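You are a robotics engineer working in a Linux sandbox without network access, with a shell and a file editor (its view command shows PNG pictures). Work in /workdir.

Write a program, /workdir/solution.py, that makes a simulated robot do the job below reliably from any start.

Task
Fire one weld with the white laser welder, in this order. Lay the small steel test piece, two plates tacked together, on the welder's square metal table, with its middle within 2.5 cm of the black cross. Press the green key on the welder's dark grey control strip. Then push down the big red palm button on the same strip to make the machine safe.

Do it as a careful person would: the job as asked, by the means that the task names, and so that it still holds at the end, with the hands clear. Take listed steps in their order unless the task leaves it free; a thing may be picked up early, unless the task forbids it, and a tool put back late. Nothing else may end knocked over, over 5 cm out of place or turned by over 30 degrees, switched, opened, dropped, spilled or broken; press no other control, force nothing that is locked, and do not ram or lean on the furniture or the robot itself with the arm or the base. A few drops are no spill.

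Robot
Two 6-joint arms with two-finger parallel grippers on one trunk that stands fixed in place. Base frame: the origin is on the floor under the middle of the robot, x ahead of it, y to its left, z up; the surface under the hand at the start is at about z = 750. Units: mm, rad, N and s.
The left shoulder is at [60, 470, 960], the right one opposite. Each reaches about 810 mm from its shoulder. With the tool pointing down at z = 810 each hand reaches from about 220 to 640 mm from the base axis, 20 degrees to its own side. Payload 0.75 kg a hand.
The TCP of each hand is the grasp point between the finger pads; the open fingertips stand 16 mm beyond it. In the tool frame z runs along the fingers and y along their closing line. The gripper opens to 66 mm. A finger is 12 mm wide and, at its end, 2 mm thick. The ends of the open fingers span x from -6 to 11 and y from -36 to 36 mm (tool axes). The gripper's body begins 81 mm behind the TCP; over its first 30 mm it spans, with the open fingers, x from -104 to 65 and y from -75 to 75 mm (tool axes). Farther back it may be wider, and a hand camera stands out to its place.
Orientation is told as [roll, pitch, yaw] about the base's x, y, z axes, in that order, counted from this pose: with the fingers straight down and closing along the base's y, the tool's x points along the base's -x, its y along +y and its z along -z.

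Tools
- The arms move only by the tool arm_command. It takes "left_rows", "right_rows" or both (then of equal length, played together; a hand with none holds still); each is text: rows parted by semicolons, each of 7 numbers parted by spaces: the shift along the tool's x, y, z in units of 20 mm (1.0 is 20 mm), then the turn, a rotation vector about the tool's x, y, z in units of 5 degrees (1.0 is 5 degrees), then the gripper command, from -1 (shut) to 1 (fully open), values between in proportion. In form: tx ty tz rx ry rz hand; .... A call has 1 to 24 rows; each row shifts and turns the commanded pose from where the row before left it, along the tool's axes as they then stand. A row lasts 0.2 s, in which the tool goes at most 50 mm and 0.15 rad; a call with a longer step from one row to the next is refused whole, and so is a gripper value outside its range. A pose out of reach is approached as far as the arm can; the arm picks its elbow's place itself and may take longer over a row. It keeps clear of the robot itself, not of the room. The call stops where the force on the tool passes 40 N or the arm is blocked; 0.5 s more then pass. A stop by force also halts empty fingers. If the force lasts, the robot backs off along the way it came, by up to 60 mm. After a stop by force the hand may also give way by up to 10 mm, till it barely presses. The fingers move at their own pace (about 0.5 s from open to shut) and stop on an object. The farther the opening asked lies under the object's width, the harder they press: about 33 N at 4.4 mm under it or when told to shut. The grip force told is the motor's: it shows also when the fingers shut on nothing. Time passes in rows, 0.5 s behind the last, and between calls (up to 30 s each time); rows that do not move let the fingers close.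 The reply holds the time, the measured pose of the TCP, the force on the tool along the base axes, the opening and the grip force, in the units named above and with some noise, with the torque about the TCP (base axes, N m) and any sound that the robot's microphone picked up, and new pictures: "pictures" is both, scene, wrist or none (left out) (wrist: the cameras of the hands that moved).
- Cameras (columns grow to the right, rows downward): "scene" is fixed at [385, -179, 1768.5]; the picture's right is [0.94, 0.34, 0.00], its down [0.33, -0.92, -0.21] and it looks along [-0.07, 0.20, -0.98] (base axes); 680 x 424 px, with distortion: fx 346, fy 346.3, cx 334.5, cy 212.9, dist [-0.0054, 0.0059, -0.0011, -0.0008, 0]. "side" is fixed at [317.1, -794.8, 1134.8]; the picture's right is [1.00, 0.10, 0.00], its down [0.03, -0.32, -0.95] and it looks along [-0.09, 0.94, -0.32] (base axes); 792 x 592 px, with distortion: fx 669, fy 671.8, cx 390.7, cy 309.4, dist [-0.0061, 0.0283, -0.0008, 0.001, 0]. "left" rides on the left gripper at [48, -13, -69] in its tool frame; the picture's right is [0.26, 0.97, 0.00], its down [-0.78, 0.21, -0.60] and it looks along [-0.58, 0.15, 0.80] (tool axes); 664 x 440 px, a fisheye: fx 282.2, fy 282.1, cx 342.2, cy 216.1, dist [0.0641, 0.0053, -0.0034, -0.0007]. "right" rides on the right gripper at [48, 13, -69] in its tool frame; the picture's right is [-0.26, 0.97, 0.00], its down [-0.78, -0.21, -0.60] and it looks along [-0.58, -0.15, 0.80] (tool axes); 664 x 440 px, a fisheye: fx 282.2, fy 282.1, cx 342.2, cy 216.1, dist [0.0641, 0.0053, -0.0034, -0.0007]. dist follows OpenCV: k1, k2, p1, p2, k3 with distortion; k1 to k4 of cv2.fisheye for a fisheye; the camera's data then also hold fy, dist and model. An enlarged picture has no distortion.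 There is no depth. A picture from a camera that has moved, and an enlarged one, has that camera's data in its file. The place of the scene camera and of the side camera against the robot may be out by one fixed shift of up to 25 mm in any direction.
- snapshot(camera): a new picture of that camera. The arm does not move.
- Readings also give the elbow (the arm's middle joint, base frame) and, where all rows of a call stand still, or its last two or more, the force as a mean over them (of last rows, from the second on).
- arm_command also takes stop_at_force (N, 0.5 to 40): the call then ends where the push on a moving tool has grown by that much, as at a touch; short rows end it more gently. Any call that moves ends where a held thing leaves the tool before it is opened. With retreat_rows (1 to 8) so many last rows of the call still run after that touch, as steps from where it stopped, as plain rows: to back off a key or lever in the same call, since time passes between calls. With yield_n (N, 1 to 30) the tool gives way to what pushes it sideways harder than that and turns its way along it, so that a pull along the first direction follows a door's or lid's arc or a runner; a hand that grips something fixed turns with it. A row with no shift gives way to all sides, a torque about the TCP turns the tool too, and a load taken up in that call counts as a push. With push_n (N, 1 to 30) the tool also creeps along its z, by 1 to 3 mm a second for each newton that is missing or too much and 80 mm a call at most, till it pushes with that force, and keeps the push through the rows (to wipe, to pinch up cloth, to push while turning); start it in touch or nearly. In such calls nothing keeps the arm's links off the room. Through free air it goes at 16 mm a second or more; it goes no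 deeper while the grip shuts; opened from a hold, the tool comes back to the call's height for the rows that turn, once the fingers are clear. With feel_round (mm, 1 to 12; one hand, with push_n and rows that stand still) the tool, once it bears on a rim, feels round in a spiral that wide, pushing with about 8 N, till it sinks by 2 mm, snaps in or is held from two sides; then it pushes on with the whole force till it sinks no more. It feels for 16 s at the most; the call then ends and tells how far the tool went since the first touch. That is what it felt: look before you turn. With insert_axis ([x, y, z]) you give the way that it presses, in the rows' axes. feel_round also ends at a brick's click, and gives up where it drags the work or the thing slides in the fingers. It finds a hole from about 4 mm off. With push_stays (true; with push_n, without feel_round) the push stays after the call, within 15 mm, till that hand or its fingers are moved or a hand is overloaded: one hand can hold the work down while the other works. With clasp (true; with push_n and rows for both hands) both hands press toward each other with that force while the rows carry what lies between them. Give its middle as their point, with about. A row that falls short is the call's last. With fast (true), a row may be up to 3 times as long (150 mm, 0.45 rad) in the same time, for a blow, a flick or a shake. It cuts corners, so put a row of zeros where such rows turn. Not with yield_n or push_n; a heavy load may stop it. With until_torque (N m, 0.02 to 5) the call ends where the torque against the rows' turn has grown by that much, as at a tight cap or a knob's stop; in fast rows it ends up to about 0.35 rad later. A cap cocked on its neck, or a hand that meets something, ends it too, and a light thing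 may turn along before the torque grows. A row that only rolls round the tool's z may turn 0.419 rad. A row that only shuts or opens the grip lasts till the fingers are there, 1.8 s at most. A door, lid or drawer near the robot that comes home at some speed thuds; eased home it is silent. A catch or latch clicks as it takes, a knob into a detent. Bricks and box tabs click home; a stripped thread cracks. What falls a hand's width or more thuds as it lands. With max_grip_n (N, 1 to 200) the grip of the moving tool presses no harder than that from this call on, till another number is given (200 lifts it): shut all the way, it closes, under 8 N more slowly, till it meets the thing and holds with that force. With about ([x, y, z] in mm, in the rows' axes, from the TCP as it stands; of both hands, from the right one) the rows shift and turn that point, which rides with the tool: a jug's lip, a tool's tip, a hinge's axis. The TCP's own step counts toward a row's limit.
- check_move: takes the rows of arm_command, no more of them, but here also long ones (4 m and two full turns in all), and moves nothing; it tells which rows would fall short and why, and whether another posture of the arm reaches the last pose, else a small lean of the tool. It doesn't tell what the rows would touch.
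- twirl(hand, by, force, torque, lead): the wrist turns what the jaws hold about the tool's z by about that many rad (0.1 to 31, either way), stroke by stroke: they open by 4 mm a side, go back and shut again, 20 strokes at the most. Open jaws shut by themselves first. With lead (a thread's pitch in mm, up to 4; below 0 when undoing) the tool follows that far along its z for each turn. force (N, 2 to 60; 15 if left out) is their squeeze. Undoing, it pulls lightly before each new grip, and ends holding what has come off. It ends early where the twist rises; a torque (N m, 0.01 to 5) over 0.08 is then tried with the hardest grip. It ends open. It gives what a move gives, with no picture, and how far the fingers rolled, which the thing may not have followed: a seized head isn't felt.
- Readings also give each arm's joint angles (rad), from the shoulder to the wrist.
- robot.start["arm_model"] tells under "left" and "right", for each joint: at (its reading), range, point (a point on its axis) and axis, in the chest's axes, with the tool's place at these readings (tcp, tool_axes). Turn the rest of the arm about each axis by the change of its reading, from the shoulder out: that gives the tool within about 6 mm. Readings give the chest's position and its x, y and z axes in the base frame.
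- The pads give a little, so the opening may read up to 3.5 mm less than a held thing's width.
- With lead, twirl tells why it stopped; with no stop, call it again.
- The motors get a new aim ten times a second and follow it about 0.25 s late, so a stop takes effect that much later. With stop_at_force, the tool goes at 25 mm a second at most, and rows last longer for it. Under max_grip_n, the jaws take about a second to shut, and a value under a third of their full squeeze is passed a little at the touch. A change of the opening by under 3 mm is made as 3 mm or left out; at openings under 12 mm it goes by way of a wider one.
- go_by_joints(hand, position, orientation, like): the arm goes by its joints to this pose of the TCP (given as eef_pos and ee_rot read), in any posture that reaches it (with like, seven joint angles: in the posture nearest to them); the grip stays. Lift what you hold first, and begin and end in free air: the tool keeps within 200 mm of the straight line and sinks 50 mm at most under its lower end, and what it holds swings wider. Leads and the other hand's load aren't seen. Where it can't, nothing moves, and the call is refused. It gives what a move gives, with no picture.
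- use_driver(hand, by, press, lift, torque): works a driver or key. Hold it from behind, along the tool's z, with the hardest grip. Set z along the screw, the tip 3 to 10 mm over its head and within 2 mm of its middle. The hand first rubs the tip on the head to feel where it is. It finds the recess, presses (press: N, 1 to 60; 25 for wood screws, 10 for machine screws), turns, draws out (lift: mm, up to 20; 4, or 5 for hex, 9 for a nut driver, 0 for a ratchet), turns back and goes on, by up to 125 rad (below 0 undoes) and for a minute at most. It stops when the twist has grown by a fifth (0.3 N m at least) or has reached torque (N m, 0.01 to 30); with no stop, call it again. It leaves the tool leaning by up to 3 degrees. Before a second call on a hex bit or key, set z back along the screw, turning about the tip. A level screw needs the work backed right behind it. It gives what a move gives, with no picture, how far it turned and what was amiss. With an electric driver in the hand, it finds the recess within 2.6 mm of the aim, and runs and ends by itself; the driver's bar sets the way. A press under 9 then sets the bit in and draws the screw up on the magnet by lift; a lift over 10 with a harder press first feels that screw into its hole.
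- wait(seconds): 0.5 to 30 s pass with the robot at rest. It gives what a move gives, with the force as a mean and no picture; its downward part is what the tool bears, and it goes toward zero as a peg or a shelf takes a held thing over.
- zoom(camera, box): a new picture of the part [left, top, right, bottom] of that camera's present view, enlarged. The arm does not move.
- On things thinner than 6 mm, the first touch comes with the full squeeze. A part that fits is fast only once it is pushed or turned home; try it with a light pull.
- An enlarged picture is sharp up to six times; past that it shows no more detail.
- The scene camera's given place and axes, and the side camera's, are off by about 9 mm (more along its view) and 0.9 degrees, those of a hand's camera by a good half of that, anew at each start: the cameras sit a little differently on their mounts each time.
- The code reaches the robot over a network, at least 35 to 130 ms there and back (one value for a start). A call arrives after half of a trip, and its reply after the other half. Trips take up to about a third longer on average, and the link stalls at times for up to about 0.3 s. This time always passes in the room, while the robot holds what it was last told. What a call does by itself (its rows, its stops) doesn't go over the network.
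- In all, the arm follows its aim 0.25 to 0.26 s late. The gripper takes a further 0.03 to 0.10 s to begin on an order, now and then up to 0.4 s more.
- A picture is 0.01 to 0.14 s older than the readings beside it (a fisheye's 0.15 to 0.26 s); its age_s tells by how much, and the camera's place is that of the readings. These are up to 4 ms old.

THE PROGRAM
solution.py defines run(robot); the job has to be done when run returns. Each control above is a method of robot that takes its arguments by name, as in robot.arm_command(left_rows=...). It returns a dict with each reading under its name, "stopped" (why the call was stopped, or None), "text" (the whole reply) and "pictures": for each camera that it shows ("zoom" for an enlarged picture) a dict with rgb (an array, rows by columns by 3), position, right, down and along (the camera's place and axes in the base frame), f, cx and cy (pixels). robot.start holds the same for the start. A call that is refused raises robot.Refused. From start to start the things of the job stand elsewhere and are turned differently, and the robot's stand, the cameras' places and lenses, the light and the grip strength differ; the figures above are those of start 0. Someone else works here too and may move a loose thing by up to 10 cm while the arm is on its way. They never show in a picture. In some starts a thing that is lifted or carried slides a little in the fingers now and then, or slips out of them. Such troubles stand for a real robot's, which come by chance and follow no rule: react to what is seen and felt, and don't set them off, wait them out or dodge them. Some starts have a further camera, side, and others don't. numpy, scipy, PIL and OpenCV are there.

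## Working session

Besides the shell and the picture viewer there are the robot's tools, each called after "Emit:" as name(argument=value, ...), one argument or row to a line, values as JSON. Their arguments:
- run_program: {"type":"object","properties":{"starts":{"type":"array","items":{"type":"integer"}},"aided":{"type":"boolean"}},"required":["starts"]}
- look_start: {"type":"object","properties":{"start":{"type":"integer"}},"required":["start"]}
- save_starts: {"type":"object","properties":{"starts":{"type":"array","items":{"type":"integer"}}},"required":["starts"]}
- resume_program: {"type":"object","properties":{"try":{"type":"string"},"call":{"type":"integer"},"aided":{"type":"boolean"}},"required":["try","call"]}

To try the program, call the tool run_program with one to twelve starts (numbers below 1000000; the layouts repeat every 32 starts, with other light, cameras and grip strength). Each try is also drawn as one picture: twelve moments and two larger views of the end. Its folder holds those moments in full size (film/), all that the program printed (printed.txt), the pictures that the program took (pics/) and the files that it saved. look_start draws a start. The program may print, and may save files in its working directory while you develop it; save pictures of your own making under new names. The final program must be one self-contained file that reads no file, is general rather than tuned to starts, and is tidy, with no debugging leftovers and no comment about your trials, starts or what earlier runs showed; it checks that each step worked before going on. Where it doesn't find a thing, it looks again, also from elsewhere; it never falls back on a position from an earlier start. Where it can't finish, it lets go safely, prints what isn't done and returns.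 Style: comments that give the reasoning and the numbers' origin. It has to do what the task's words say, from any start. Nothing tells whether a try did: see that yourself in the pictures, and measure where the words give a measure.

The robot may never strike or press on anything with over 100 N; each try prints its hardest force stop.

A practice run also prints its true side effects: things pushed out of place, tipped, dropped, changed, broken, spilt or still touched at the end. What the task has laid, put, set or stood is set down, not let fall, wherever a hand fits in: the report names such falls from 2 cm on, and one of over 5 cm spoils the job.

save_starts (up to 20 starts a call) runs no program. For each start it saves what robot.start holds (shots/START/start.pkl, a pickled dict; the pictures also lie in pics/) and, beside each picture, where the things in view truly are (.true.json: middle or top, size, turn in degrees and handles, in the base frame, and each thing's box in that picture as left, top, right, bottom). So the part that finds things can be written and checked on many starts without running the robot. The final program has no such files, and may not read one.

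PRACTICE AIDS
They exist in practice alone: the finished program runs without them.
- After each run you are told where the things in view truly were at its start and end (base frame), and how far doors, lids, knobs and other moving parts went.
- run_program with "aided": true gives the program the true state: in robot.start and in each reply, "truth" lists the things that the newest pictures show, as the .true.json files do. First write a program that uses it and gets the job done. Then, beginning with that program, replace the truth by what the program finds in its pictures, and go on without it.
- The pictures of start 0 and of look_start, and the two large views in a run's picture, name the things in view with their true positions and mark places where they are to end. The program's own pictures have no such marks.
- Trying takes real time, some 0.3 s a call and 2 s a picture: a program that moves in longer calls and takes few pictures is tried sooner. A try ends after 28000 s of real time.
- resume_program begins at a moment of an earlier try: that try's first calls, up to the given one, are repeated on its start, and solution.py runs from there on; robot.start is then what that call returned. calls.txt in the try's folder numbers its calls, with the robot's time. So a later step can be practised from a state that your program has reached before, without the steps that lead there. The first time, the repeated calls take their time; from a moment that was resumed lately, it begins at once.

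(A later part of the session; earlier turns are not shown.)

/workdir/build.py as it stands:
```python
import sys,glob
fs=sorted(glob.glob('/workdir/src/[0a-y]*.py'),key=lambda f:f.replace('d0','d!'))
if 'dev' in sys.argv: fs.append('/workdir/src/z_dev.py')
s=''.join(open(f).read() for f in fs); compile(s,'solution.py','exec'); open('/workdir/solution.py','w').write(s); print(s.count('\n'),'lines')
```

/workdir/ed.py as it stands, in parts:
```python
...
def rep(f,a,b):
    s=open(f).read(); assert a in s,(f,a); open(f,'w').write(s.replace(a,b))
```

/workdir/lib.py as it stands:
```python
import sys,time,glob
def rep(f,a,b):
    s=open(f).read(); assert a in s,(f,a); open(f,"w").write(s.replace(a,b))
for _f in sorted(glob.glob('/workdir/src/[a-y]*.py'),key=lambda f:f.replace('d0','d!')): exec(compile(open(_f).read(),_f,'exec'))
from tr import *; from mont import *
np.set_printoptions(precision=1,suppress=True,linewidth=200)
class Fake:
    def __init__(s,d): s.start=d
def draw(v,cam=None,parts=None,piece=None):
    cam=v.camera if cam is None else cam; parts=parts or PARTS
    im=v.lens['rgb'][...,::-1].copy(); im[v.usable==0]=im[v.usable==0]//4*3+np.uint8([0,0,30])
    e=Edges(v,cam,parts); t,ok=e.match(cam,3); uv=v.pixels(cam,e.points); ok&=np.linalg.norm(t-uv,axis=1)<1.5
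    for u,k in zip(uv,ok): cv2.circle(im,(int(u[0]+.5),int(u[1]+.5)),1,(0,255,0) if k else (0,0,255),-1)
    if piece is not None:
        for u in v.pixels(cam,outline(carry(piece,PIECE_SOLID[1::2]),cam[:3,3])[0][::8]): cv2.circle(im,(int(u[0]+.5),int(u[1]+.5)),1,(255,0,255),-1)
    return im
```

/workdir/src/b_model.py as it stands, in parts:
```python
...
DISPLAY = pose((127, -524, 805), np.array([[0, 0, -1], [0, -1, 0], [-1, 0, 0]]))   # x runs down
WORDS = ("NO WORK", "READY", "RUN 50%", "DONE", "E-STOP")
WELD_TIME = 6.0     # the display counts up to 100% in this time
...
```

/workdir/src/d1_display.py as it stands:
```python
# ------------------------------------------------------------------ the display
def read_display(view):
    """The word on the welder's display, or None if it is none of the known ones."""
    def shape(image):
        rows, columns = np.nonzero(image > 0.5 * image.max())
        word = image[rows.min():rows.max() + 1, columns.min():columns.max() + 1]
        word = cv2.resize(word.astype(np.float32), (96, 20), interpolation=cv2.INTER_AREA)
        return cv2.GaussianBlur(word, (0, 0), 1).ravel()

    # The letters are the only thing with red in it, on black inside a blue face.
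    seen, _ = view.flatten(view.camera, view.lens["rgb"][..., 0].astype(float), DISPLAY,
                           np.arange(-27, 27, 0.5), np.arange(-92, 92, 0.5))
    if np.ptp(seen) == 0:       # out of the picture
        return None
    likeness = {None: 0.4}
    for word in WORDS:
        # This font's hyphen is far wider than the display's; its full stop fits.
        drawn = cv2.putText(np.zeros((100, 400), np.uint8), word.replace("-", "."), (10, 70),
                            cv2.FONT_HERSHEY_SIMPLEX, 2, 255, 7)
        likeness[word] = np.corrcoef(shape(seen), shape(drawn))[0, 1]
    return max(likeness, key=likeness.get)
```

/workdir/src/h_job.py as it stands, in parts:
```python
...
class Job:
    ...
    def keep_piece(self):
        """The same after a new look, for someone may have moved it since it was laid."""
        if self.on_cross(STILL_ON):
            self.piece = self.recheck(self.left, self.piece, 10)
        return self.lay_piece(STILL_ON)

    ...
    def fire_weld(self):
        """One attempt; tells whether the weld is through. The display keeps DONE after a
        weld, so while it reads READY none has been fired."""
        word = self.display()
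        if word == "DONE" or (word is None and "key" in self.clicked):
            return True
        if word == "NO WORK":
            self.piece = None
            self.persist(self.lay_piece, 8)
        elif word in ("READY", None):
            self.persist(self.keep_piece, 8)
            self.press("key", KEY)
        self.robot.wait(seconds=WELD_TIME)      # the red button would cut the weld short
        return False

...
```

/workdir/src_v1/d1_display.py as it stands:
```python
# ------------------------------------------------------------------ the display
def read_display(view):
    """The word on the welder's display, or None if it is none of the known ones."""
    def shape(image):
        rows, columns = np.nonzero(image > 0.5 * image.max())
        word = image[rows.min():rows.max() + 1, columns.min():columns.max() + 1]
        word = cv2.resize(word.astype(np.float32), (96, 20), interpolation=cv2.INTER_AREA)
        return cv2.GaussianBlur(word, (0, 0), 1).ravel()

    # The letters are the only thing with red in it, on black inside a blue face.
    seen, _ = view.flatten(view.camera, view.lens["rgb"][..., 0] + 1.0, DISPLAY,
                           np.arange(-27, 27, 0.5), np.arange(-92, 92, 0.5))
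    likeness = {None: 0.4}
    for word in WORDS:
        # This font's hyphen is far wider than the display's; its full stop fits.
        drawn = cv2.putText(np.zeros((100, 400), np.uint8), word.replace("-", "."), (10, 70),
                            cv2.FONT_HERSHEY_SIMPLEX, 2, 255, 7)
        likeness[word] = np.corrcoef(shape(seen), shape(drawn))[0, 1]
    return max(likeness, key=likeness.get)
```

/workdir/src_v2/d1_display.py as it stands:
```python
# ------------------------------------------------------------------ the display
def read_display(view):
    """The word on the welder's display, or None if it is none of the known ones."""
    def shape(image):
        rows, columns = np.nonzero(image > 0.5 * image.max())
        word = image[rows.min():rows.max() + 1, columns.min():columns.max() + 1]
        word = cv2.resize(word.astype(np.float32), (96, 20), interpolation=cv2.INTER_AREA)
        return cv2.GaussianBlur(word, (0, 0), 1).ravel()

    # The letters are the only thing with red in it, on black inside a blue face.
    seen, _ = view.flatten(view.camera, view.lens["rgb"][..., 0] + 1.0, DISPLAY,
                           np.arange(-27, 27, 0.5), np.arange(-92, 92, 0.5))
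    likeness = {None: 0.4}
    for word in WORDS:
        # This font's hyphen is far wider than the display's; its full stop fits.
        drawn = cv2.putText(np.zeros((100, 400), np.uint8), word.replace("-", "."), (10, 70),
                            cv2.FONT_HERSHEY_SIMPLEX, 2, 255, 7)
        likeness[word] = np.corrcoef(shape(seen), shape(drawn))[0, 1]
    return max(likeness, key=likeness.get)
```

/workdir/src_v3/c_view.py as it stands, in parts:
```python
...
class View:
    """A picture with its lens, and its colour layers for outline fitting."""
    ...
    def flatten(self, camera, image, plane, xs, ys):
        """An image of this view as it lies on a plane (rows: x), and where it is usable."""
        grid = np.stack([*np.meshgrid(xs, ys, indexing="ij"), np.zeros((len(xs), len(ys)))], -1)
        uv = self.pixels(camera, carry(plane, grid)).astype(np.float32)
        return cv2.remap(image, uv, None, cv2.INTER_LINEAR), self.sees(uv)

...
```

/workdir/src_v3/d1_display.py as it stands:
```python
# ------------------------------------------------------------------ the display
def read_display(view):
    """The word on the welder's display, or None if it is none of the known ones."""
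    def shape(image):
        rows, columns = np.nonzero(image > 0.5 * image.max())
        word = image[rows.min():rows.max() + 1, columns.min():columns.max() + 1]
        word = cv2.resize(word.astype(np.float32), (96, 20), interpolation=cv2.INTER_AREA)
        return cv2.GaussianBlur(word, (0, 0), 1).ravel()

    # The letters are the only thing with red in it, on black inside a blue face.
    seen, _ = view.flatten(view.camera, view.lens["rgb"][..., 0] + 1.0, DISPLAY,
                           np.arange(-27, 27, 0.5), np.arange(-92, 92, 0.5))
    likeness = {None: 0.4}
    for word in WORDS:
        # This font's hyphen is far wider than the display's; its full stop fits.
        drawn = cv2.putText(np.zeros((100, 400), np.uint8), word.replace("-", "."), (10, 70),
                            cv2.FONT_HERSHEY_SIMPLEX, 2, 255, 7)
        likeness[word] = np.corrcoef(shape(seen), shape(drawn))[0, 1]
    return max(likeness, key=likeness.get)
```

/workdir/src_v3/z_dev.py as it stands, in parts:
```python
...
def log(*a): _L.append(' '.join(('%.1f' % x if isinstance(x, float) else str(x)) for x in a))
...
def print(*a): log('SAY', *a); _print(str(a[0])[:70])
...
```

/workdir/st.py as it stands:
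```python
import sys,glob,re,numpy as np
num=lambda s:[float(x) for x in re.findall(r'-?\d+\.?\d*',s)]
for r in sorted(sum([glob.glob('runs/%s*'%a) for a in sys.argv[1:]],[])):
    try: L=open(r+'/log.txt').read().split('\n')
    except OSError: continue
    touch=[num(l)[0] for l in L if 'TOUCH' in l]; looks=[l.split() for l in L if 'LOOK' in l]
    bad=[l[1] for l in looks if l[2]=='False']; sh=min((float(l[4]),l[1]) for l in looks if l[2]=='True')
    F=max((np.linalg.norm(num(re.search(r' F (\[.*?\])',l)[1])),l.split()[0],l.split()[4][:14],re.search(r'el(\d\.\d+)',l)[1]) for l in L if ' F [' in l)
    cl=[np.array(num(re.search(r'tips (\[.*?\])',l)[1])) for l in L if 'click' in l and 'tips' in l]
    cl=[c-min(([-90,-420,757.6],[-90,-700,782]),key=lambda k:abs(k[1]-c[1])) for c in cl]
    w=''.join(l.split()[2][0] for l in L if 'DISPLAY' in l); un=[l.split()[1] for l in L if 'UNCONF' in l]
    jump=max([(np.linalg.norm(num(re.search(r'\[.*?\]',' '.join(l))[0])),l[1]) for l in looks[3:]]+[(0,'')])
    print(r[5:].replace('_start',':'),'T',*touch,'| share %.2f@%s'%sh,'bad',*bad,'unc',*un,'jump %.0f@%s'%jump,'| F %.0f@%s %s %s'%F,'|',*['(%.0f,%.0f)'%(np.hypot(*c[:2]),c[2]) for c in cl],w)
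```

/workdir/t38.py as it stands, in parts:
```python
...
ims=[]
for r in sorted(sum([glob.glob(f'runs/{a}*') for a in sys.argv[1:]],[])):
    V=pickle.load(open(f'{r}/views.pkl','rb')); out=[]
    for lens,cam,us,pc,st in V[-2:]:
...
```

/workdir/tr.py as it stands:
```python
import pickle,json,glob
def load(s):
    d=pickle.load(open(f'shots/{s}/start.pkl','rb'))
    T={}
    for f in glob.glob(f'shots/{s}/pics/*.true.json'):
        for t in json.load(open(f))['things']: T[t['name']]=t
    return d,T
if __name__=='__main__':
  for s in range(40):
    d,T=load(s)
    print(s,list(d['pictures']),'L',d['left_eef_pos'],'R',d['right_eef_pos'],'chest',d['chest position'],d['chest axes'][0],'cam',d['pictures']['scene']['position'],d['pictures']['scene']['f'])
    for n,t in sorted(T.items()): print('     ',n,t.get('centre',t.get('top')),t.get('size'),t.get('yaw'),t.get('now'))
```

Emit:
run_program(
  starts=[19,18],
  aided=true,
)

```text
start 19: the program ran to its end; ended at 270 s after 141 calls; force stops 0; side effects: none; picture: runs/033_start19/film.png
truly, at the start (base frame, mm): tacked steel coupon middle [507.0, 67.0, 754.0], turned -90.0 degrees; laser welder table top [470.0, 350.0, 790.0], turned -90.0 degrees; laser welder weld key middle [380.0, -70.0, 756.0], slid to -0.0 (shut 0.0, open 4.0); laser welder emergency stop middle [380.0, -350.0, 774.0], slid to 0.0 (shut 0.0, open 8.0); laser welder main switch middle [380.0, 50.0, 761.0], turned to 90.0 degrees (shut 0.0, open 90.0)
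truly, at the end (base frame, mm): tacked steel coupon middle [470.0, 349.0, 794.0], turned -34.0 degrees; laser welder table top [470.0, 350.0, 790.0], turned -90.0 degrees; laser welder weld key middle [380.0, -70.0, 756.0], slid to -0.0 (shut 0.0, open 4.0); laser welder emergency stop middle [380.0, -350.0, 766.0], slid to 8.0 (shut 0.0, open 8.0); scanner turntable power switch middle [337.0, -642.0, 742.0], turned to -0.0 degrees (shut 0.0, open 50.0); laser welder main switch middle [380.0, 50.0, 761.0], turned to 90.0 degrees (shut 0.0, open 90.0); scanner turntable platter middle [470.0, -730.0, 782.0], turned to 0.0 degrees (shut 0.0, open 360.0)
truly, parts that move: laser welder weld key slides from 0 (shut) to 4 (open) mm: -0 at the start, -0 to 4 on the way, -0 at the end; laser welder emergency stop slides from 0 (shut) to 8 (open) mm: 0 at the start, 0 to 8 on the way, 8 at the end; laser welder main switch turns from 0 (shut) to 90 (open) degrees: 90 at the start, 90 to 90 on the way, 90 at the end; scanner turntable power switch turns from 0 (shut) to 50 (open) degrees: -0 at the start, -0 to -0 on the way, -0 at the end; scanner turntable platter turns from 0 (shut) to 360 (open) degrees: 0 at the start, 0 to 0 on the way, 0 at the end
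Trying again: stopped in row 4 (left hand): the held thing left the to
Trying again: the piece is not where it was
Done: the piece lies on the cross, one weld is fired, the machine is s

start 18: the program ran to its end; ended at 207 s after 112 calls; force stops 0; side effects: none; picture: runs/033_start18/film.png
truly, at the start (base frame, mm): tacked steel coupon middle [413.0, 108.0, 754.0], turned -90.0 degrees; laser welder table top [520.0, 350.0, 790.0], turned -90.0 degrees; laser welder weld key middle [430.0, -70.0, 756.0], slid to -0.0 (shut 0.0, open 4.0); laser welder emergency stop middle [430.0, -350.0, 774.0], slid to 0.0 (shut 0.0, open 8.0); laser welder main switch middle [430.0, 50.0, 761.0], turned to 90.0 degrees (shut 0.0, open 90.0)
truly, at the end (base frame, mm): tacked steel coupon middle [524.0, 348.0, 794.0], turned -111.0 degrees; laser welder table top [520.0, 350.0, 790.0], turned -90.0 degrees; laser welder weld key middle [430.0, -70.0, 756.0], slid to -0.0 (shut 0.0, open 4.0); laser welder emergency stop middle [430.0, -350.0, 766.0], slid to 8.0 (shut 0.0, open 8.0); scanner turntable power switch middle [387.0, -642.0, 742.0], turned to -0.0 degrees (shut 0.0, open 50.0); laser welder main switch middle [430.0, 50.0, 761.0], turned to 90.0 degrees (shut 0.0, open 90.0); scanner turntable platter middle [520.0, -730.0, 782.0], turned to 0.0 degrees (shut 0.0, open 360.0)
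truly, parts that move: laser welder weld key slides from 0 (shut) to 4 (open) mm: -0 at the start, -0 to 4 on the way, -0 at the end; laser welder emergency stop slides from 0 (shut) to 8 (open) mm: 0 at the start, 0 to 8 on the way, 8 at the end; laser welder main switch turns from 0 (shut) to 90 (open) degrees: 90 at the start, 90 to 90 on the way, 90 at the end; scanner turntable power switch turns from 0 (shut) to 50 (open) degrees: -0 at the start, -0 to -0 on the way, -0 at the end; scanner turntable platter turns from 0 (shut) to 360 (open) degrees: 0 at the start, 0 to 0 on the way, 0 at the end
Done: the piece lies on the cross, one weld is fired, the machine is s
```

```bash
cd /workdir && python3 build.py; for r in 033_start19 033_start18; do echo == $r; grep "SAY\|PIECE\|DISPLAY\|UNCONF\|click" runs/$r/log.txt | sed "s/lead.*/click/; s/  */ /g" | cut -c1-80; done; python3 st.py 033
```

```text
1328 lines
== 033_start19
 PIECE (([ 37.4, -282. , 750. ]), 90.0)
SAY Trying again: stopped in row 4 (left hand): the held thing left the tool; th
 PIECE (([ 38. , -280.9, 750. ]), 91.1)
 UNCONFIRMED 11
 DISPLAY 13 None
 DISPLAY 14 None
 UNCONFIRMED 15
 UNCONFIRMED 16
 PIECE (([-24.4, -66.7, 790. ]), 144.1)
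 UNCONFIRMED 20
 UNCONFIRMED 21
SAY Trying again: the piece is not where it was
 PIECE (([ 34.6, -91.2, 790. ]), 145.4)
 UNCONFIRMED 27
113 t 216.9 r bear<press tips [ -93.2 -420.9 758. ] click
 DISPLAY 31 DONE
 DISPLAY 32 DONE
134 t 253.0 r bear<press tips [ -91.3 -699.8 781.2] click
 DISPLAY 35 E-STOP
 PIECE (([ 0.4, -0.2, 790. ]), 145.4)
SAY Done: the piece lies on the cross, one weld is fired, the machine is stopped
== 033_start18
 PIECE (([-107.6, -241.3, 750. ]), 88.9)
 DISPLAY 8 None
 DISPLAY 9 None
 UNCONFIRMED 10
 UNCONFIRMED 11
 PIECE (([-26.3, -66.8, 790. ]), 69.8)
85 t 151.0 r bear<press tips [ -92.9 -422.6 757.1] click
 DISPLAY 20 DONE
 DISPLAY 21 DONE
105 t 188.2 r bear<press tips [ -91.5 -700.7 779.7] click
 DISPLAY 24 E-STOP
 PIECE (([ 3.1, 0.3, 790. ]), 67.5)
SAY Done: the piece lies on the cross, one weld is fired, the machine is stopped
033:18 T 0.5 0.8 0.5 1.6 | share 0.69@16 bad unc 10 11 jump 3@14 | F 30@15 creep<touch_do 0.88 | (4,-0) (2,-2) NNDDE
033:19 T 1.2 0.7 0.9 1.9 3.1 | share 0.71@25 bad unc 11 15 16 20 21 27 jump 4@4 | F 26@26 creep<trim 1.21 | (3,0) (1,-1) NNDDE
```

```bash
cd /workdir && cat > t41.py <<'EOF'
from lib import *
import pickle,re,inspect,collections
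src=open('src/d1_display.py').read().replace('return max(likeness, key=likeness.get)','return likeness').replace('def read_display','def likes'); exec(src)
ims=[]; M=collections.defaultdict(list)
for r in sorted(sum([glob.glob(f'runs/{a}*') for a in sys.argv[1:]],[])):
    V=pickle.load(open(f'{r}/views.pkl','rb'))
    for k,w in re.findall(r'DISPLAY (\d+) (.*)',open(r+'/log.txt').read()):
        lens,cam,us,pc,st=V[int(k)]; v=View(lens); v.camera=cam
        l=likes(v); M[w].append([l[x] for x in WORDS])
        if '033' in r:
            f,_=v.flatten(cam,lens['rgb'][...,::-1].copy(),DISPLAY,np.arange(-35,35,.7),np.arange(-105,105,.7)); ims.append(f)
np.set_printoptions(precision=2); print(WORDS)
for w,a in M.items(): print(w,len(a),np.min(a,0),np.max(a,0))
while len(ims)%3: ims.append(ims[0]*0)
cv2.imwrite('v/m.png',np.vstack([np.hstack(ims[i:i+3]) for i in range(0,len(ims),3)]))
EOF
python3 t41.py 031 032 033
```

```text
('NO WORK', 'READY', 'RUN 50%', 'DONE', 'E-STOP')
READY 24 [ 0.09  0.8  -0.06 -0.02  0.23] [ 0.11  0.86 -0.03 -0.01  0.27]
DONE 52 [-0.04 -0.02  0.01  0.87  0.11] [-0.03  0.02  0.03  0.92  0.16]
E-STOP 26 [-0.22  0.14 -0.    0.11  0.83] [-0.2   0.16  0.03  0.16  0.87]
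None 4 [ 0.16  0.1  -0.11 -0.05  0.  ] [ 0.18  0.11 -0.07 -0.01  0.02]
```

View /workdir/v/m.png

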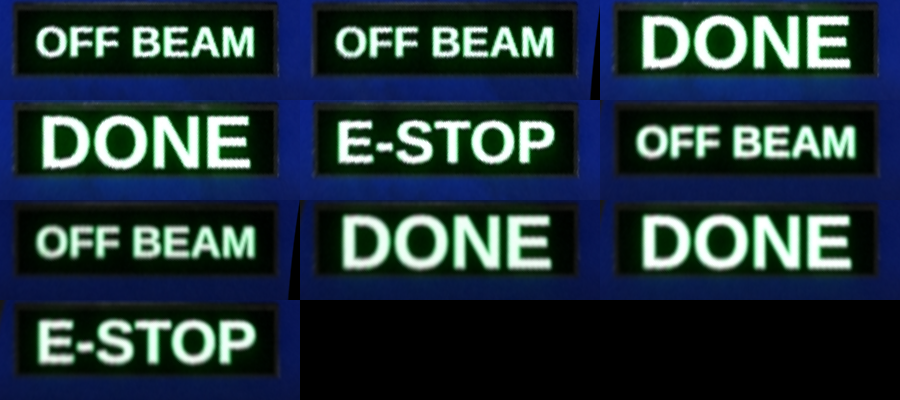

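```bash
cd /workdir && python3 - <<'EOF'
from ed import *
rep('src/b_model.py','WORDS = ("NO WORK", "READY"','WORDS = ("NO WORK", "OFF BEAM", "READY"')
rep('src/h_job.py','if word == "NO WORK":','if word in ("NO WORK", "OFF BEAM"):')
rep('src/h_job.py','''        """The same after a new look, for someone may have moved it since it was laid."""''','''        """Look again, and lay the piece back if someone has moved it since."""''')
EOF
python3 t41.py 031 032 033; python3 build.py; awk 'length>100' solution.py; cp solution.py solution_final.py; tail -75 solution.py | head -0; grep -c "_run0\|log(" solution.py; grep -n "log(" solution.py
```

```text
('NO WORK', 'OFF BEAM', 'READY', 'RUN 50%', 'DONE', 'E-STOP')
READY 24 [ 0.09  0.11  0.8  -0.06 -0.02  0.23] [ 0.11  0.15  0.86 -0.03 -0.01  0.27]
DONE 52 [-0.04  0.01 -0.02  0.01  0.87  0.11] [-0.03  0.02  0.02  0.03  0.92  0.16]
E-STOP 26 [-0.22  0.17  0.14 -0.    0.11  0.83] [-0.2   0.21  0.16  0.03  0.16  0.87]
None 4 [ 0.16  0.63  0.1  -0.11 -0.05  0.  ] [ 0.18  0.64  0.11 -0.07 -0.01  0.02]
1328 lines
1
196:        self.layers = np.stack([-np.log(self.grey + 0.15), (b - np.maximum(r, g)) / size,
```

Emit:
run_program(
  starts=[4101,5212,6323,7434,8545,9656,10767,11878,12989,14091,15202,16318],
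)

```text
start 4101: the program ran to its end; ended at 205 s after 102 calls; force stops 0; side effects: none; picture: runs/034_start4101/film.png
truly, at the start (base frame, mm): tacked steel coupon middle [493.0, 30.0, 754.0], turned -90.0 degrees; laser welder table top [370.0, 300.0, 790.0], turned -90.0 degrees; laser welder weld key middle [280.0, -120.0, 756.0], slid to -0.0 (shut 0.0, open 4.0); laser welder emergency stop middle [280.0, -400.0, 774.0], slid to 0.0 (shut 0.0, open 8.0); laser welder main switch middle [280.0, 0.0, 761.0], turned to 90.0 degrees (shut 0.0, open 90.0)
truly, at the end (base frame, mm): tacked steel coupon middle [374.0, 300.0, 794.0], turned -57.0 degrees; laser welder table top [370.0, 300.0, 790.0], turned -90.0 degrees; laser welder weld key middle [280.0, -120.0, 756.0], slid to -0.0 (shut 0.0, open 4.0); laser welder emergency stop middle [280.0, -400.0, 766.0], slid to 8.0 (shut 0.0, open 8.0); scanner turntable power switch middle [237.0, -692.0, 742.0], turned to -0.0 degrees (shut 0.0, open 50.0); laser welder main switch middle [280.0, 0.0, 761.0], turned to 90.0 degrees (shut 0.0, open 90.0); scanner turntable platter middle [370.0, -780.0, 782.0], turned to 0.0 degrees (shut 0.0, open 360.0)
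truly, parts that move: laser welder weld key slides from 0 (shut) to 4 (open) mm: -0 at the start, -0 to 4 on the way, -0 at the end; laser welder emergency stop slides from 0 (shut) to 8 (open) mm: 0 at the start, 0 to 8 on the way, 8 at the end; laser welder main switch turns from 0 (shut) to 90 (open) degrees: 90 at the start, 90 to 90 on the way, 90 at the end; scanner turntable power switch turns from 0 (shut) to 50 (open) degrees: -0 at the start, -0 to -0 on the way, -0 at the end; scanner turntable platter turns from 0 (shut) to 360 (open) degrees: 0 at the start, 0 to 0 on the way, 0 at the end
Done: the piece lies on the cross, one weld is fired, the machine is stopped.

start 5212: the program ran to its end; ended at 244 s after 121 calls; force stops 0; side effects: none; picture: runs/034_start5212/film.png
truly, at the start (base frame, mm): tacked steel coupon middle [571.0, 137.0, 754.0], turned -90.0 degrees; laser welder table top [420.0, 350.0, 790.0], turned -90.0 degrees; laser welder weld key middle [330.0, -70.0, 756.0], slid to -0.0 (shut 0.0, open 4.0); laser welder emergency stop middle [330.0, -350.0, 774.0], slid to 0.0 (shut 0.0, open 8.0); laser welder main switch middle [330.0, 50.0, 761.0], turned to 90.0 degrees (shut 0.0, open 90.0)
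truly, at the end (base frame, mm): tacked steel coupon middle [422.0, 351.0, 794.0], turned -58.0 degrees; laser welder table top [420.0, 350.0, 790.0], turned -90.0 degrees; laser welder weld key middle [330.0, -70.0, 756.0], slid to -0.0 (shut 0.0, open 4.0); laser welder emergency stop middle [330.0, -350.0, 766.0], slid to 8.0 (shut 0.0, open 8.0); laser welder main switch middle [330.0, 50.0, 761.0], turned to 90.0 degrees (shut 0.0, open 90.0); scanner turntable power switch middle [287.0, -642.0, 742.0], turned to -0.0 degrees (shut 0.0, open 50.0)
truly, parts that move: laser welder weld key slides from 0 (shut) to 4 (open) mm: -0 at the start, -0 to 4 on the way, -0 at the end; laser welder emergency stop slides from 0 (shut) to 8 (open) mm: 0 at the start, 0 to 8 on the way, 8 at the end; laser welder main switch turns from 0 (shut) to 90 (open) degrees: 90 at the start, 90 to 90 on the way, 90 at the end; scanner turntable power switch turns from 0 (shut) to 50 (open) degrees: -0 at the start, -0 to -0 on the way, -0 at the end; scanner turntable platter turns from 0 (shut) to 360 (open) degrees: 0 at the start, 0 to 0 on the way, 0 at the end
Trying again: stopped in row 7 (left hand): the held thing left the tool; the commanded pose is now the measured one
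Done: the piece lies on the cross, one weld is fired, the machine is stopped.

start 6323: the program ran to its end; ended at 148 s after 74 calls; force stops 0; side effects: none; picture: runs/034_start6323/film.png
truly, at the start (base frame, mm): tacked steel coupon middle [507.0, 67.0, 754.0], turned -90.0 degrees; laser welder table top [470.0, 350.0, 790.0], turned -90.0 degrees; laser welder weld key middle [380.0, -70.0, 756.0], slid to -0.0 (shut 0.0, open 4.0); laser welder emergency stop middle [380.0, -350.0, 774.0], slid to 0.0 (shut 0.0, open 8.0); laser welder main switch middle [380.0, 50.0, 761.0], turned to 90.0 degrees (shut 0.0, open 90.0)
truly, at the end (base frame, mm): tacked steel coupon middle [473.0, 349.0, 794.0], turned -42.0 degrees; laser welder table top [470.0, 350.0, 790.0], turned -90.0 degrees; laser welder weld key middle [380.0, -70.0, 756.0], slid to -0.0 (shut 0.0, open 4.0); laser welder emergency stop middle [380.0, -350.0, 766.0], slid to 8.0 (shut 0.0, open 8.0); scanner turntable power switch middle [337.0, -642.0, 742.0], turned to -0.0 degrees (shut 0.0, open 50.0); laser welder main switch middle [380.0, 50.0, 761.0], turned to 90.0 degrees (shut 0.0, open 90.0); scanner turntable platter middle [470.0, -730.0, 782.0], turned to 0.0 degrees (shut 0.0, open 360.0)
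truly, parts that move: laser welder weld key slides from 0 (shut) to 4 (open) mm: -0 at the start, -0 to 4 on the way, -0 at the end; laser welder emergency stop slides from 0 (shut) to 8 (open) mm: 0 at the start, 0 to 8 on the way, 8 at the end; laser welder main switch turns from 0 (shut) to 90 (open) degrees: 90 at the start, 90 to 90 on the way, 90 at the end; scanner turntable power switch turns from 0 (shut) to 50 (open) degrees: -0 at the start, -0 to -0 on the way, -0 at the end; scanner turntable platter turns from 0 (shut) to 360 (open) degrees: 0 at the start, 0 to 0 on the way, 0 at the end
Done: the piece lies on the cross, one weld is fired, the machine is stopped.

start 7434: the program ran to its end; ended at 217 s after 106 calls; force stops 0; side effects: none; picture: runs/034_start7434/film.png
truly, at the start (base frame, mm): tacked steel coupon middle [377.0, 19.0, 754.0], turned -90.0 degrees; laser welder table top [370.0, 400.0, 790.0], turned -90.0 degrees; laser welder weld key middle [280.0, -20.0, 756.0], slid to -0.0 (shut 0.0, open 4.0); laser welder emergency stop middle [280.0, -300.0, 774.0], slid to 0.0 (shut 0.0, open 8.0); laser welder main switch middle [280.0, 100.0, 761.0], turned to 90.0 degrees (shut 0.0, open 90.0)
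truly, at the end (base frame, mm): tacked steel coupon middle [370.0, 399.0, 794.0], turned -119.0 degrees; laser welder table top [370.0, 400.0, 790.0], turned -90.0 degrees; laser welder weld key middle [280.0, -20.0, 756.0], slid to -0.0 (shut 0.0, open 4.0); laser welder emergency stop middle [280.0, -300.0, 766.0], slid to 8.0 (shut 0.0, open 8.0); laser welder main switch middle [280.0, 100.0, 761.0], turned to 90.0 degrees (shut 0.0, open 90.0); scanner turntable power switch middle [237.0, -592.0, 742.0], turned to -0.0 degrees (shut 0.0, open 50.0); scanner turntable platter middle [370.0, -680.0, 782.0], turned to 0.0 degrees (shut 0.0, open 360.0)
truly, parts that move: laser welder weld key slides from 0 (shut) to 4 (open) mm: -0 at the start, -0 to 4 on the way, -0 at the end; laser welder emergency stop slides from 0 (shut) to 8 (open) mm: 0 at the start, 0 to 8 on the way, 8 at the end; laser welder main switch turns from 0 (shut) to 90 (open) degrees: 90 at the start, 90 to 90 on the way, 90 at the end; scanner turntable power switch turns from 0 (shut) to 50 (open) degrees: -0 at the start, -0 to -0 on the way, -0 at the end; scanner turntable platter turns from 0 (shut) to 360 (open) degrees: 0 at the start, 0 to 0 on the way, 0 at the end
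Trying again: the piece is not where it was
Done: the piece lies on the cross, one weld is fired, the machine is stopped.

start 8545: the program ran to its end; ended at 203 s after 101 calls; force stops 0; side effects: none; picture: runs/034_start8545/film.png
truly, at the start (base frame, mm): tacked steel coupon middle [573.0, 90.0, 754.0], turned -90.0 degrees; laser welder table top [420.0, 350.0, 790.0], turned -90.0 degrees; laser welder weld key middle [330.0, -70.0, 756.0], slid to -0.0 (shut 0.0, open 4.0); laser welder emergency stop middle [330.0, -350.0, 774.0], slid to 0.0 (shut 0.0, open 8.0); laser welder main switch middle [330.0, 50.0, 761.0], turned to 90.0 degrees (shut 0.0, open 90.0)
truly, at the end (base frame, mm): tacked steel coupon middle [424.0, 351.0, 794.0], turned -57.0 degrees; laser welder table top [420.0, 350.0, 790.0], turned -90.0 degrees; laser welder weld key middle [330.0, -70.0, 756.0], slid to -0.0 (shut 0.0, open 4.0); laser welder emergency stop middle [330.0, -350.0, 766.0], slid to 8.0 (shut 0.0, open 8.0); laser welder main switch middle [330.0, 50.0, 761.0], turned to 90.0 degrees (shut 0.0, open 90.0); scanner turntable power switch middle [287.0, -642.0, 742.0], turned to -0.0 degrees (shut 0.0, open 50.0); scanner turntable platter middle [420.0, -730.0, 782.0], turned to 0.0 degrees (shut 0.0, open 360.0)
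truly, parts that move: laser welder weld key slides from 0 (shut) to 4 (open) mm: -0 at the start, -0 to 4 on the way, -0 at the end; laser welder emergency stop slides from 0 (shut) to 8 (open) mm: 0 at the start, 0 to 8 on the way, 8 at the end; laser welder main switch turns from 0 (shut) to 90 (open) degrees: 90 at the start, 90 to 90 on the way, 90 at the end; scanner turntable power switch turns from 0 (shut) to 50 (open) degrees: -0 at the start, -0 to -0 on the way, -0 at the end; scanner turntable platter turns from 0 (shut) to 360 (open) degrees: 0 at the start, 0 to 0 on the way, 0 at the end
Done: the piece lies on the cross, one weld is fired, the machine is stopped.

start 9656: the program ran to its end; ended at 139 s after 74 calls; force stops 0; side effects: none; picture: runs/034_start9656/film.png
truly, at the start (base frame, mm): tacked steel coupon middle [444.0, 165.0, 754.0], turned -90.0 degrees; laser welder table top [420.0, 400.0, 790.0], turned -90.0 degrees; laser welder weld key middle [330.0, -20.0, 756.0], slid to -0.0 (shut 0.0, open 4.0); laser welder emergency stop middle [330.0, -300.0, 774.0], slid to 0.0 (shut 0.0, open 8.0); laser welder main switch middle [330.0, 100.0, 761.0], turned to 90.0 degrees (shut 0.0, open 90.0)
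truly, at the end (base frame, mm): tacked steel coupon middle [422.0, 399.0, 794.0], turned -89.0 degrees; laser welder table top [420.0, 400.0, 790.0], turned -90.0 degrees; laser welder weld key middle [330.0, -20.0, 756.0], slid to -0.0 (shut 0.0, open 4.0); laser welder emergency stop middle [330.0, -300.0, 766.0], slid to 8.0 (shut 0.0, open 8.0); laser welder main switch middle [330.0, 100.0, 761.0], turned to 90.0 degrees (shut 0.0, open 90.0); scanner turntable power switch middle [287.0, -592.0, 742.0], turned to -0.0 degrees (shut 0.0, open 50.0); scanner turntable platter middle [420.0, -680.0, 782.0], turned to 0.0 degrees (shut 0.0, open 360.0)
truly, parts that move: laser welder weld key slides from 0 (shut) to 4 (open) mm: -0 at the start, -0 to 4 on the way, -0 at the end; laser welder emergency stop slides from 0 (shut) to 8 (open) mm: 0 at the start, 0 to 8 on the way, 8 at the end; laser welder main switch turns from 0 (shut) to 90 (open) degrees: 90 at the start, 90 to 90 on the way, 90 at the end; scanner turntable power switch turns from 0 (shut) to 50 (open) degrees: -0 at the start, -0 to -0 on the way, -0 at the end; scanner turntable platter turns from 0 (shut) to 360 (open) degrees: 0 at the start, 0 to 0 on the way, 0 at the end
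Done: the piece lies on the cross, one weld is fired, the machine is stopped.

start 10767: the program ran to its end; ended at 194 s after 100 calls; force stops 0; side effects: none; picture: runs/034_start10767/film.png
truly, at the start (base frame, mm): tacked steel coupon middle [509.0, 94.0, 754.0], turned -90.0 degrees; laser welder table top [420.0, 300.0, 790.0], turned -90.0 degrees; laser welder weld key middle [330.0, -120.0, 756.0], slid to -0.0 (shut 0.0, open 4.0); laser welder emergency stop middle [330.0, -400.0, 774.0], slid to 0.0 (shut 0.0, open 8.0); laser welder main switch middle [330.0, 0.0, 761.0], turned to 90.0 degrees (shut 0.0, open 90.0)
truly, at the end (base frame, mm): tacked steel coupon middle [422.0, 300.0, 794.0], turned -60.0 degrees; laser welder table top [420.0, 300.0, 790.0], turned -90.0 degrees; laser welder weld key middle [330.0, -120.0, 756.0], slid to -0.0 (shut 0.0, open 4.0); laser welder emergency stop middle [330.0, -400.0, 766.0], slid to 8.0 (shut 0.0, open 8.0); scanner turntable power switch middle [287.0, -692.0, 742.0], turned to -0.0 degrees (shut 0.0, open 50.0); laser welder main switch middle [330.0, 0.0, 761.0], turned to 90.0 degrees (shut 0.0, open 90.0); scanner turntable platter middle [420.0, -780.0, 782.0], turned to 0.0 degrees (shut 0.0, open 360.0)
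truly, parts that move: laser welder weld key slides from 0 (shut) to 4 (open) mm: -0 at the start, -0 to 4 on the way, -0 at the end; laser welder emergency stop slides from 0 (shut) to 8 (open) mm: 0 at the start, 0 to 8 on the way, 8 at the end; laser welder main switch turns from 0 (shut) to 90 (open) degrees: 90 at the start, 90 to 90 on the way, 90 at the end; scanner turntable power switch turns from 0 (shut) to 50 (open) degrees: -0 at the start, -0 to -0 on the way, -0 at the end; scanner turntable platter turns from 0 (shut) to 360 (open) degrees: 0 at the start, 0 to 0 on the way, 0 at the end
Done: the piece lies on the cross, one weld is fired, the machine is stopped.

start 11878: the program ran to its end; ended at 170 s after 84 calls; force stops 0; side effects: none; picture: runs/034_start11878/film.png
truly, at the start (base frame, mm): tacked steel coupon middle [456.0, 37.0, 754.0], turned -90.0 degrees; laser welder table top [420.0, 350.0, 790.0], turned -90.0 degrees; laser welder weld key middle [330.0, -70.0, 756.0], slid to -0.0 (shut 0.0, open 4.0); laser welder emergency stop middle [330.0, -350.0, 774.0], slid to 0.0 (shut 0.0, open 8.0); laser welder main switch middle [330.0, 50.0, 761.0], turned to 90.0 degrees (shut 0.0, open 90.0)
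truly, at the end (base frame, mm): tacked steel coupon middle [423.0, 352.0, 794.0], turned -69.0 degrees; laser welder table top [420.0, 350.0, 790.0], turned -90.0 degrees; laser welder weld key middle [330.0, -70.0, 756.0], slid to -0.0 (shut 0.0, open 4.0); laser welder emergency stop middle [330.0, -350.0, 766.0], slid to 8.0 (shut 0.0, open 8.0); laser welder main switch middle [330.0, 50.0, 761.0], turned to 90.0 degrees (shut 0.0, open 90.0); scanner turntable power switch middle [287.0, -642.0, 742.0], turned to -0.0 degrees (shut 0.0, open 50.0); scanner turntable platter middle [420.0, -730.0, 782.0], turned to 0.0 degrees (shut 0.0, open 360.0)
truly, parts that move: laser welder weld key slides from 0 (shut) to 4 (open) mm: -0 at the start, -0 to 4 on the way, -0 at the end; laser welder emergency stop slides from 0 (shut) to 8 (open) mm: 0 at the start, 0 to 8 on the way, 8 at the end; laser welder main switch turns from 0 (shut) to 90 (open) degrees: 90 at the start, 90 to 90 on the way, 90 at the end; scanner turntable power switch turns from 0 (shut) to 50 (open) degrees: -0 at the start, -0 to -0 on the way, -0 at the end; scanner turntable platter turns from 0 (shut) to 360 (open) degrees: 0 at the start, 0 to 0 on the way, 0 at the end
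Trying again: the piece is not where it was
Done: the piece lies on the cross, one weld is fired, the machine is stopped.

start 12989: the program ran to its end; ended at 142 s after 81 calls; force stops 0; side effects: none; picture: runs/034_start12989/film.png
truly, at the start (base frame, mm): tacked steel coupon middle [378.0, 83.0, 754.0], turned -90.0 degrees; laser welder table top [470.0, 300.0, 790.0], turned -90.0 degrees; laser welder weld key middle [380.0, -120.0, 756.0], slid to -0.0 (shut 0.0, open 4.0); laser welder emergency stop middle [380.0, -400.0, 774.0], slid to 0.0 (shut 0.0, open 8.0); laser welder main switch middle [380.0, 0.0, 761.0], turned to 90.0 degrees (shut 0.0, open 90.0)
truly, at the end (base frame, mm): tacked steel coupon middle [475.0, 298.0, 794.0], turned -60.0 degrees; laser welder table top [470.0, 300.0, 790.0], turned -90.0 degrees; laser welder weld key middle [380.0, -120.0, 756.0], slid to -0.0 (shut 0.0, open 4.0); laser welder emergency stop middle [380.0, -400.0, 766.0], slid to 8.0 (shut 0.0, open 8.0); scanner turntable power switch middle [337.0, -692.0, 742.0], turned to -0.0 degrees (shut 0.0, open 50.0); laser welder main switch middle [380.0, 0.0, 761.0], turned to 90.0 degrees (shut 0.0, open 90.0); scanner turntable platter middle [470.0, -780.0, 782.0], turned to 0.0 degrees (shut 0.0, open 360.0)
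truly, parts that move: laser welder weld key slides from 0 (shut) to 4 (open) mm: -0 at the start, -0 to 4 on the way, -0 at the end; laser welder emergency stop slides from 0 (shut) to 8 (open) mm: 0 at the start, 0 to 8 on the way, 8 at the end; laser welder main switch turns from 0 (shut) to 90 (open) degrees: 90 at the start, 90 to 90 on the way, 90 at the end; scanner turntable power switch turns from 0 (shut) to 50 (open) degrees: -0 at the start, -0 to -0 on the way, -0 at the end; scanner turntable platter turns from 0 (shut) to 360 (open) degrees: 0 at the start, 0 to 0 on the way, 0 at the end
Done: the piece lies on the cross, one weld is fired, the machine is stopped.

start 14091: the program ran to its end; ended at 182 s after 97 calls; force stops 0; side effects: none; picture: runs/034_start14091/film.png
truly, at the start (base frame, mm): tacked steel coupon middle [470.0, -57.0, 754.0], turned -90.0 degrees; laser welder table top [370.0, 300.0, 790.0], turned -90.0 degrees; laser welder weld key middle [280.0, -120.0, 756.0], slid to -0.0 (shut 0.0, open 4.0); laser welder emergency stop middle [280.0, -400.0, 774.0], slid to 0.0 (shut 0.0, open 8.0); laser welder main switch middle [280.0, 0.0, 761.0], turned to 90.0 degrees (shut 0.0, open 90.0)
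truly, at the end (base frame, mm): tacked steel coupon middle [374.0, 300.0, 794.0], turned -63.0 degrees; laser welder table top [370.0, 300.0, 790.0], turned -90.0 degrees; laser welder weld key middle [280.0, -120.0, 756.0], slid to -0.0 (shut 0.0, open 4.0); laser welder emergency stop middle [280.0, -400.0, 766.0], slid to 8.0 (shut 0.0, open 8.0); scanner turntable power switch middle [237.0, -692.0, 742.0], turned to -0.0 degrees (shut 0.0, open 50.0); laser welder main switch middle [280.0, 0.0, 761.0], turned to 90.0 degrees (shut 0.0, open 90.0)
truly, parts that move: laser welder weld key slides from 0 (shut) to 4 (open) mm: -0 at the start, -0 to 4 on the way, -0 at the end; laser welder emergency stop slides from 0 (shut) to 8 (open) mm: 0 at the start, 0 to 8 on the way, 8 at the end; laser welder main switch turns from 0 (shut) to 90 (open) degrees: 90 at the start, 90 to 90 on the way, 90 at the end; scanner turntable power switch turns from 0 (shut) to 50 (open) degrees: -0 at the start, -0 to -0 on the way, -0 at the end; scanner turntable platter turns from 0 (shut) to 360 (open) degrees: 0 at the start, 0 to 0 on the way, 0 at the end
Done: the piece lies on the cross, one weld is fired, the machine is stopped.

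start 15202: the program ran to its end; ended at 147 s after 77 calls; force stops 0; side effects: none; picture: runs/034_start15202/film.png
truly, at the start (base frame, mm): tacked steel coupon middle [450.0, 105.0, 754.0], turned -90.0 degrees; laser welder table top [470.0, 350.0, 790.0], turned -90.0 degrees; laser welder weld key middle [380.0, -70.0, 756.0], slid to -0.0 (shut 0.0, open 4.0); laser welder emergency stop middle [380.0, -350.0, 774.0], slid to 0.0 (shut 0.0, open 8.0); laser welder main switch middle [380.0, 50.0, 761.0], turned to 90.0 degrees (shut 0.0, open 90.0)
truly, at the end (base frame, mm): tacked steel coupon middle [478.0, 350.0, 794.0], turned -59.0 degrees; laser welder table top [470.0, 350.0, 790.0], turned -90.0 degrees; laser welder weld key middle [380.0, -70.0, 756.0], slid to -0.0 (shut 0.0, open 4.0); laser welder emergency stop middle [380.0, -350.0, 766.0], slid to 8.0 (shut 0.0, open 8.0); scanner turntable power switch middle [337.0, -642.0, 742.0], turned to -0.0 degrees (shut 0.0, open 50.0); laser welder main switch middle [380.0, 50.0, 761.0], turned to 90.0 degrees (shut 0.0, open 90.0); scanner turntable platter middle [470.0, -730.0, 782.0], turned to 0.0 degrees (shut 0.0, open 360.0)
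truly, parts that move: laser welder weld key slides from 0 (shut) to 4 (open) mm: -0 at the start, -0 to 4 on the way, -0 at the end; laser welder emergency stop slides from 0 (shut) to 8 (open) mm: 0 at the start, 0 to 8 on the way, 8 at the end; laser welder main switch turns from 0 (shut) to 90 (open) degrees: 90 at the start, 90 to 90 on the way, 90 at the end; scanner turntable power switch turns from 0 (shut) to 50 (open) degrees: -0 at the start, -0 to -0 on the way, -0 at the end; scanner turntable platter turns from 0 (shut) to 360 (open) degrees: 0 at the start, 0 to 0 on the way, 0 at the end
Done: the piece lies on the cross, one weld is fired, the machine is stopped.

start 16318: the program ran to its end; ended at 153 s after 86 calls; force stops 0; side effects: none; picture: runs/034_start16318/film.png
truly, at the start (base frame, mm): tacked steel coupon middle [494.0, -55.0, 754.0], turned -90.0 degrees; laser welder table top [420.0, 300.0, 790.0], turned -90.0 degrees; laser welder weld key middle [330.0, -120.0, 756.0], slid to -0.0 (shut 0.0, open 4.0); laser welder emergency stop middle [330.0, -400.0, 774.0], slid to 0.0 (shut 0.0, open 8.0); laser welder main switch middle [330.0, 0.0, 761.0], turned to 90.0 degrees (shut 0.0, open 90.0)
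truly, at the end (base frame, mm): tacked steel coupon middle [426.0, 300.0, 794.0], turned -41.0 degrees; laser welder table top [420.0, 300.0, 790.0], turned -90.0 degrees; laser welder weld key middle [330.0, -120.0, 756.0], slid to -0.0 (shut 0.0, open 4.0); laser welder emergency stop middle [330.0, -400.0, 766.0], slid to 8.0 (shut 0.0, open 8.0); scanner turntable power switch middle [287.0, -692.0, 742.0], turned to -0.0 degrees (shut 0.0, open 50.0); laser welder main switch middle [330.0, 0.0, 761.0], turned to 90.0 degrees (shut 0.0, open 90.0); scanner turntable platter middle [420.0, -780.0, 782.0], turned to 0.0 degrees (shut 0.0, open 360.0)
truly, parts that move: laser welder weld key slides from 0 (shut) to 4 (open) mm: -0 at the start, -0 to 4 on the way, -0 at the end; laser welder emergency stop slides from 0 (shut) to 8 (open) mm: 0 at the start, 0 to 8 on the way, 8 at the end; laser welder main switch turns from 0 (shut) to 90 (open) degrees: 90 at the start, 90 to 90 on the way, 90 at the end; scanner turntable power switch turns from 0 (shut) to 50 (open) degrees: -0 at the start, -0 to -0 on the way, -0 at the end; scanner turntable platter turns from 0 (shut) to 360 (open) degrees: 0 at the start, 0 to 0 on the way, 0 at the end
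Done: the piece lies on the cross, one weld is fired, the machine is stopped.
```

```bash
cd /workdir && cmp solution.py solution_final.py && python3 - <<'EOF'
import cv2,glob,numpy as np
ims=[]
for r in sorted(glob.glob('/workdir/runs/034_*')):
    L=cv2.imread(sorted(glob.glob(r+'/pics/*left.png'))[-1]); R=cv2.imread(sorted(glob.glob(r+'/pics/*right.png'))[-1])
    im=np.hstack([cv2.resize(L[130:370,210:450],(200,200)),cv2.resize(R[60:440,140:520],(200,200),interpolation=cv2.INTER_AREA)])
    cv2.putText(im,r.split('start')[-1],(3,15),0,.5,(0,255,255),2); ims.append(im)
rows=[np.hstack(ims[i:i+3]) for i in range(0,12,3)]
row=[]
for s in ('7434','11878'):
    for f in sorted(glob.glob(f'/workdir/runs/034_start{s}/pics/*left.png'))[1:3]:
        im=cv2.resize(cv2.imread(f),(300,200)); cv2.putText(im,s+' '+f[-12:-9],(3,15),0,.5,(0,255,255),2); row.append(im)
cv2.imwrite('/workdir/v/final.png',np.vstack(rows+[np.hstack(row)]))
EOF
```

```text
(no output)
```

View /workdir/v/final.png

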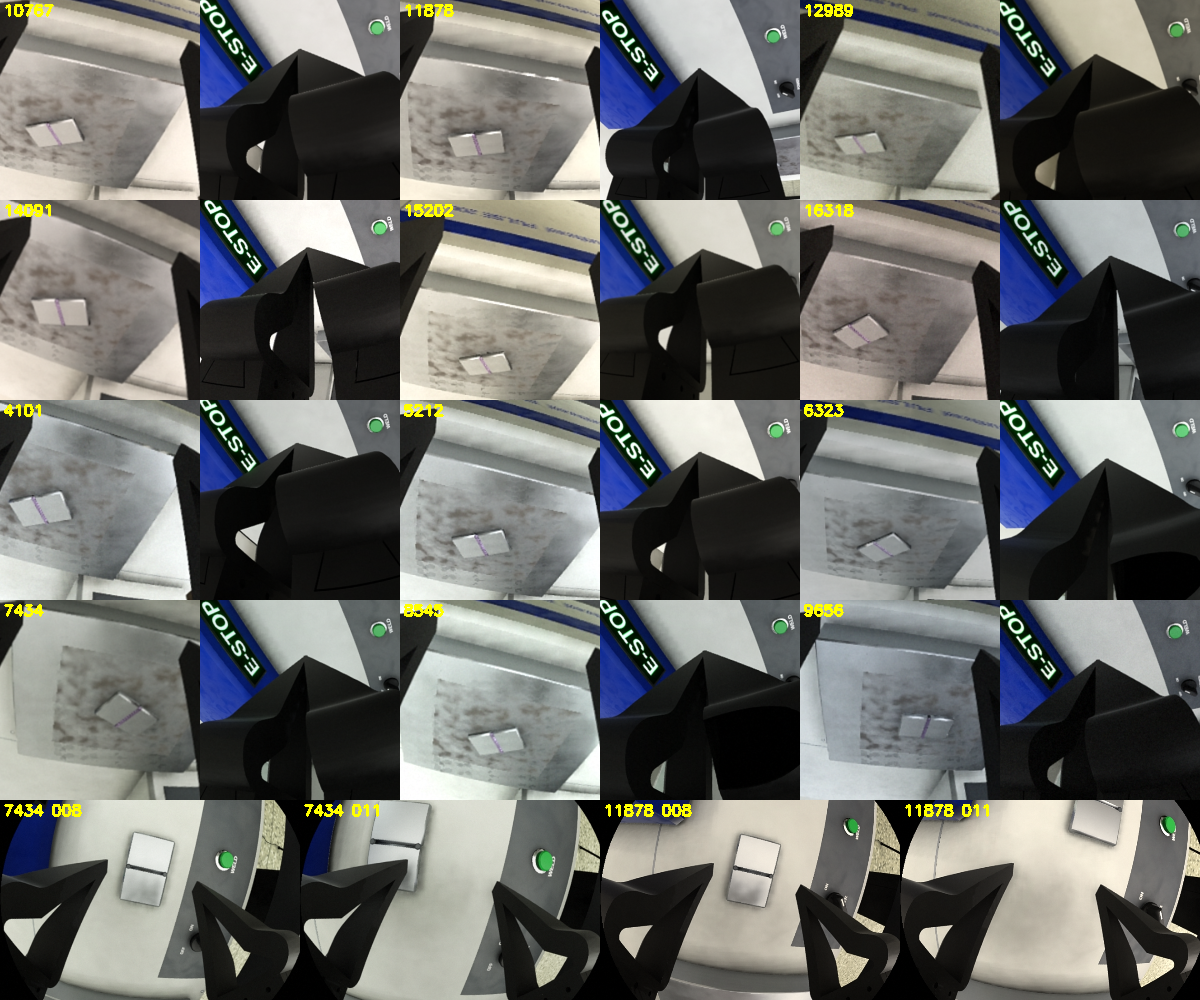

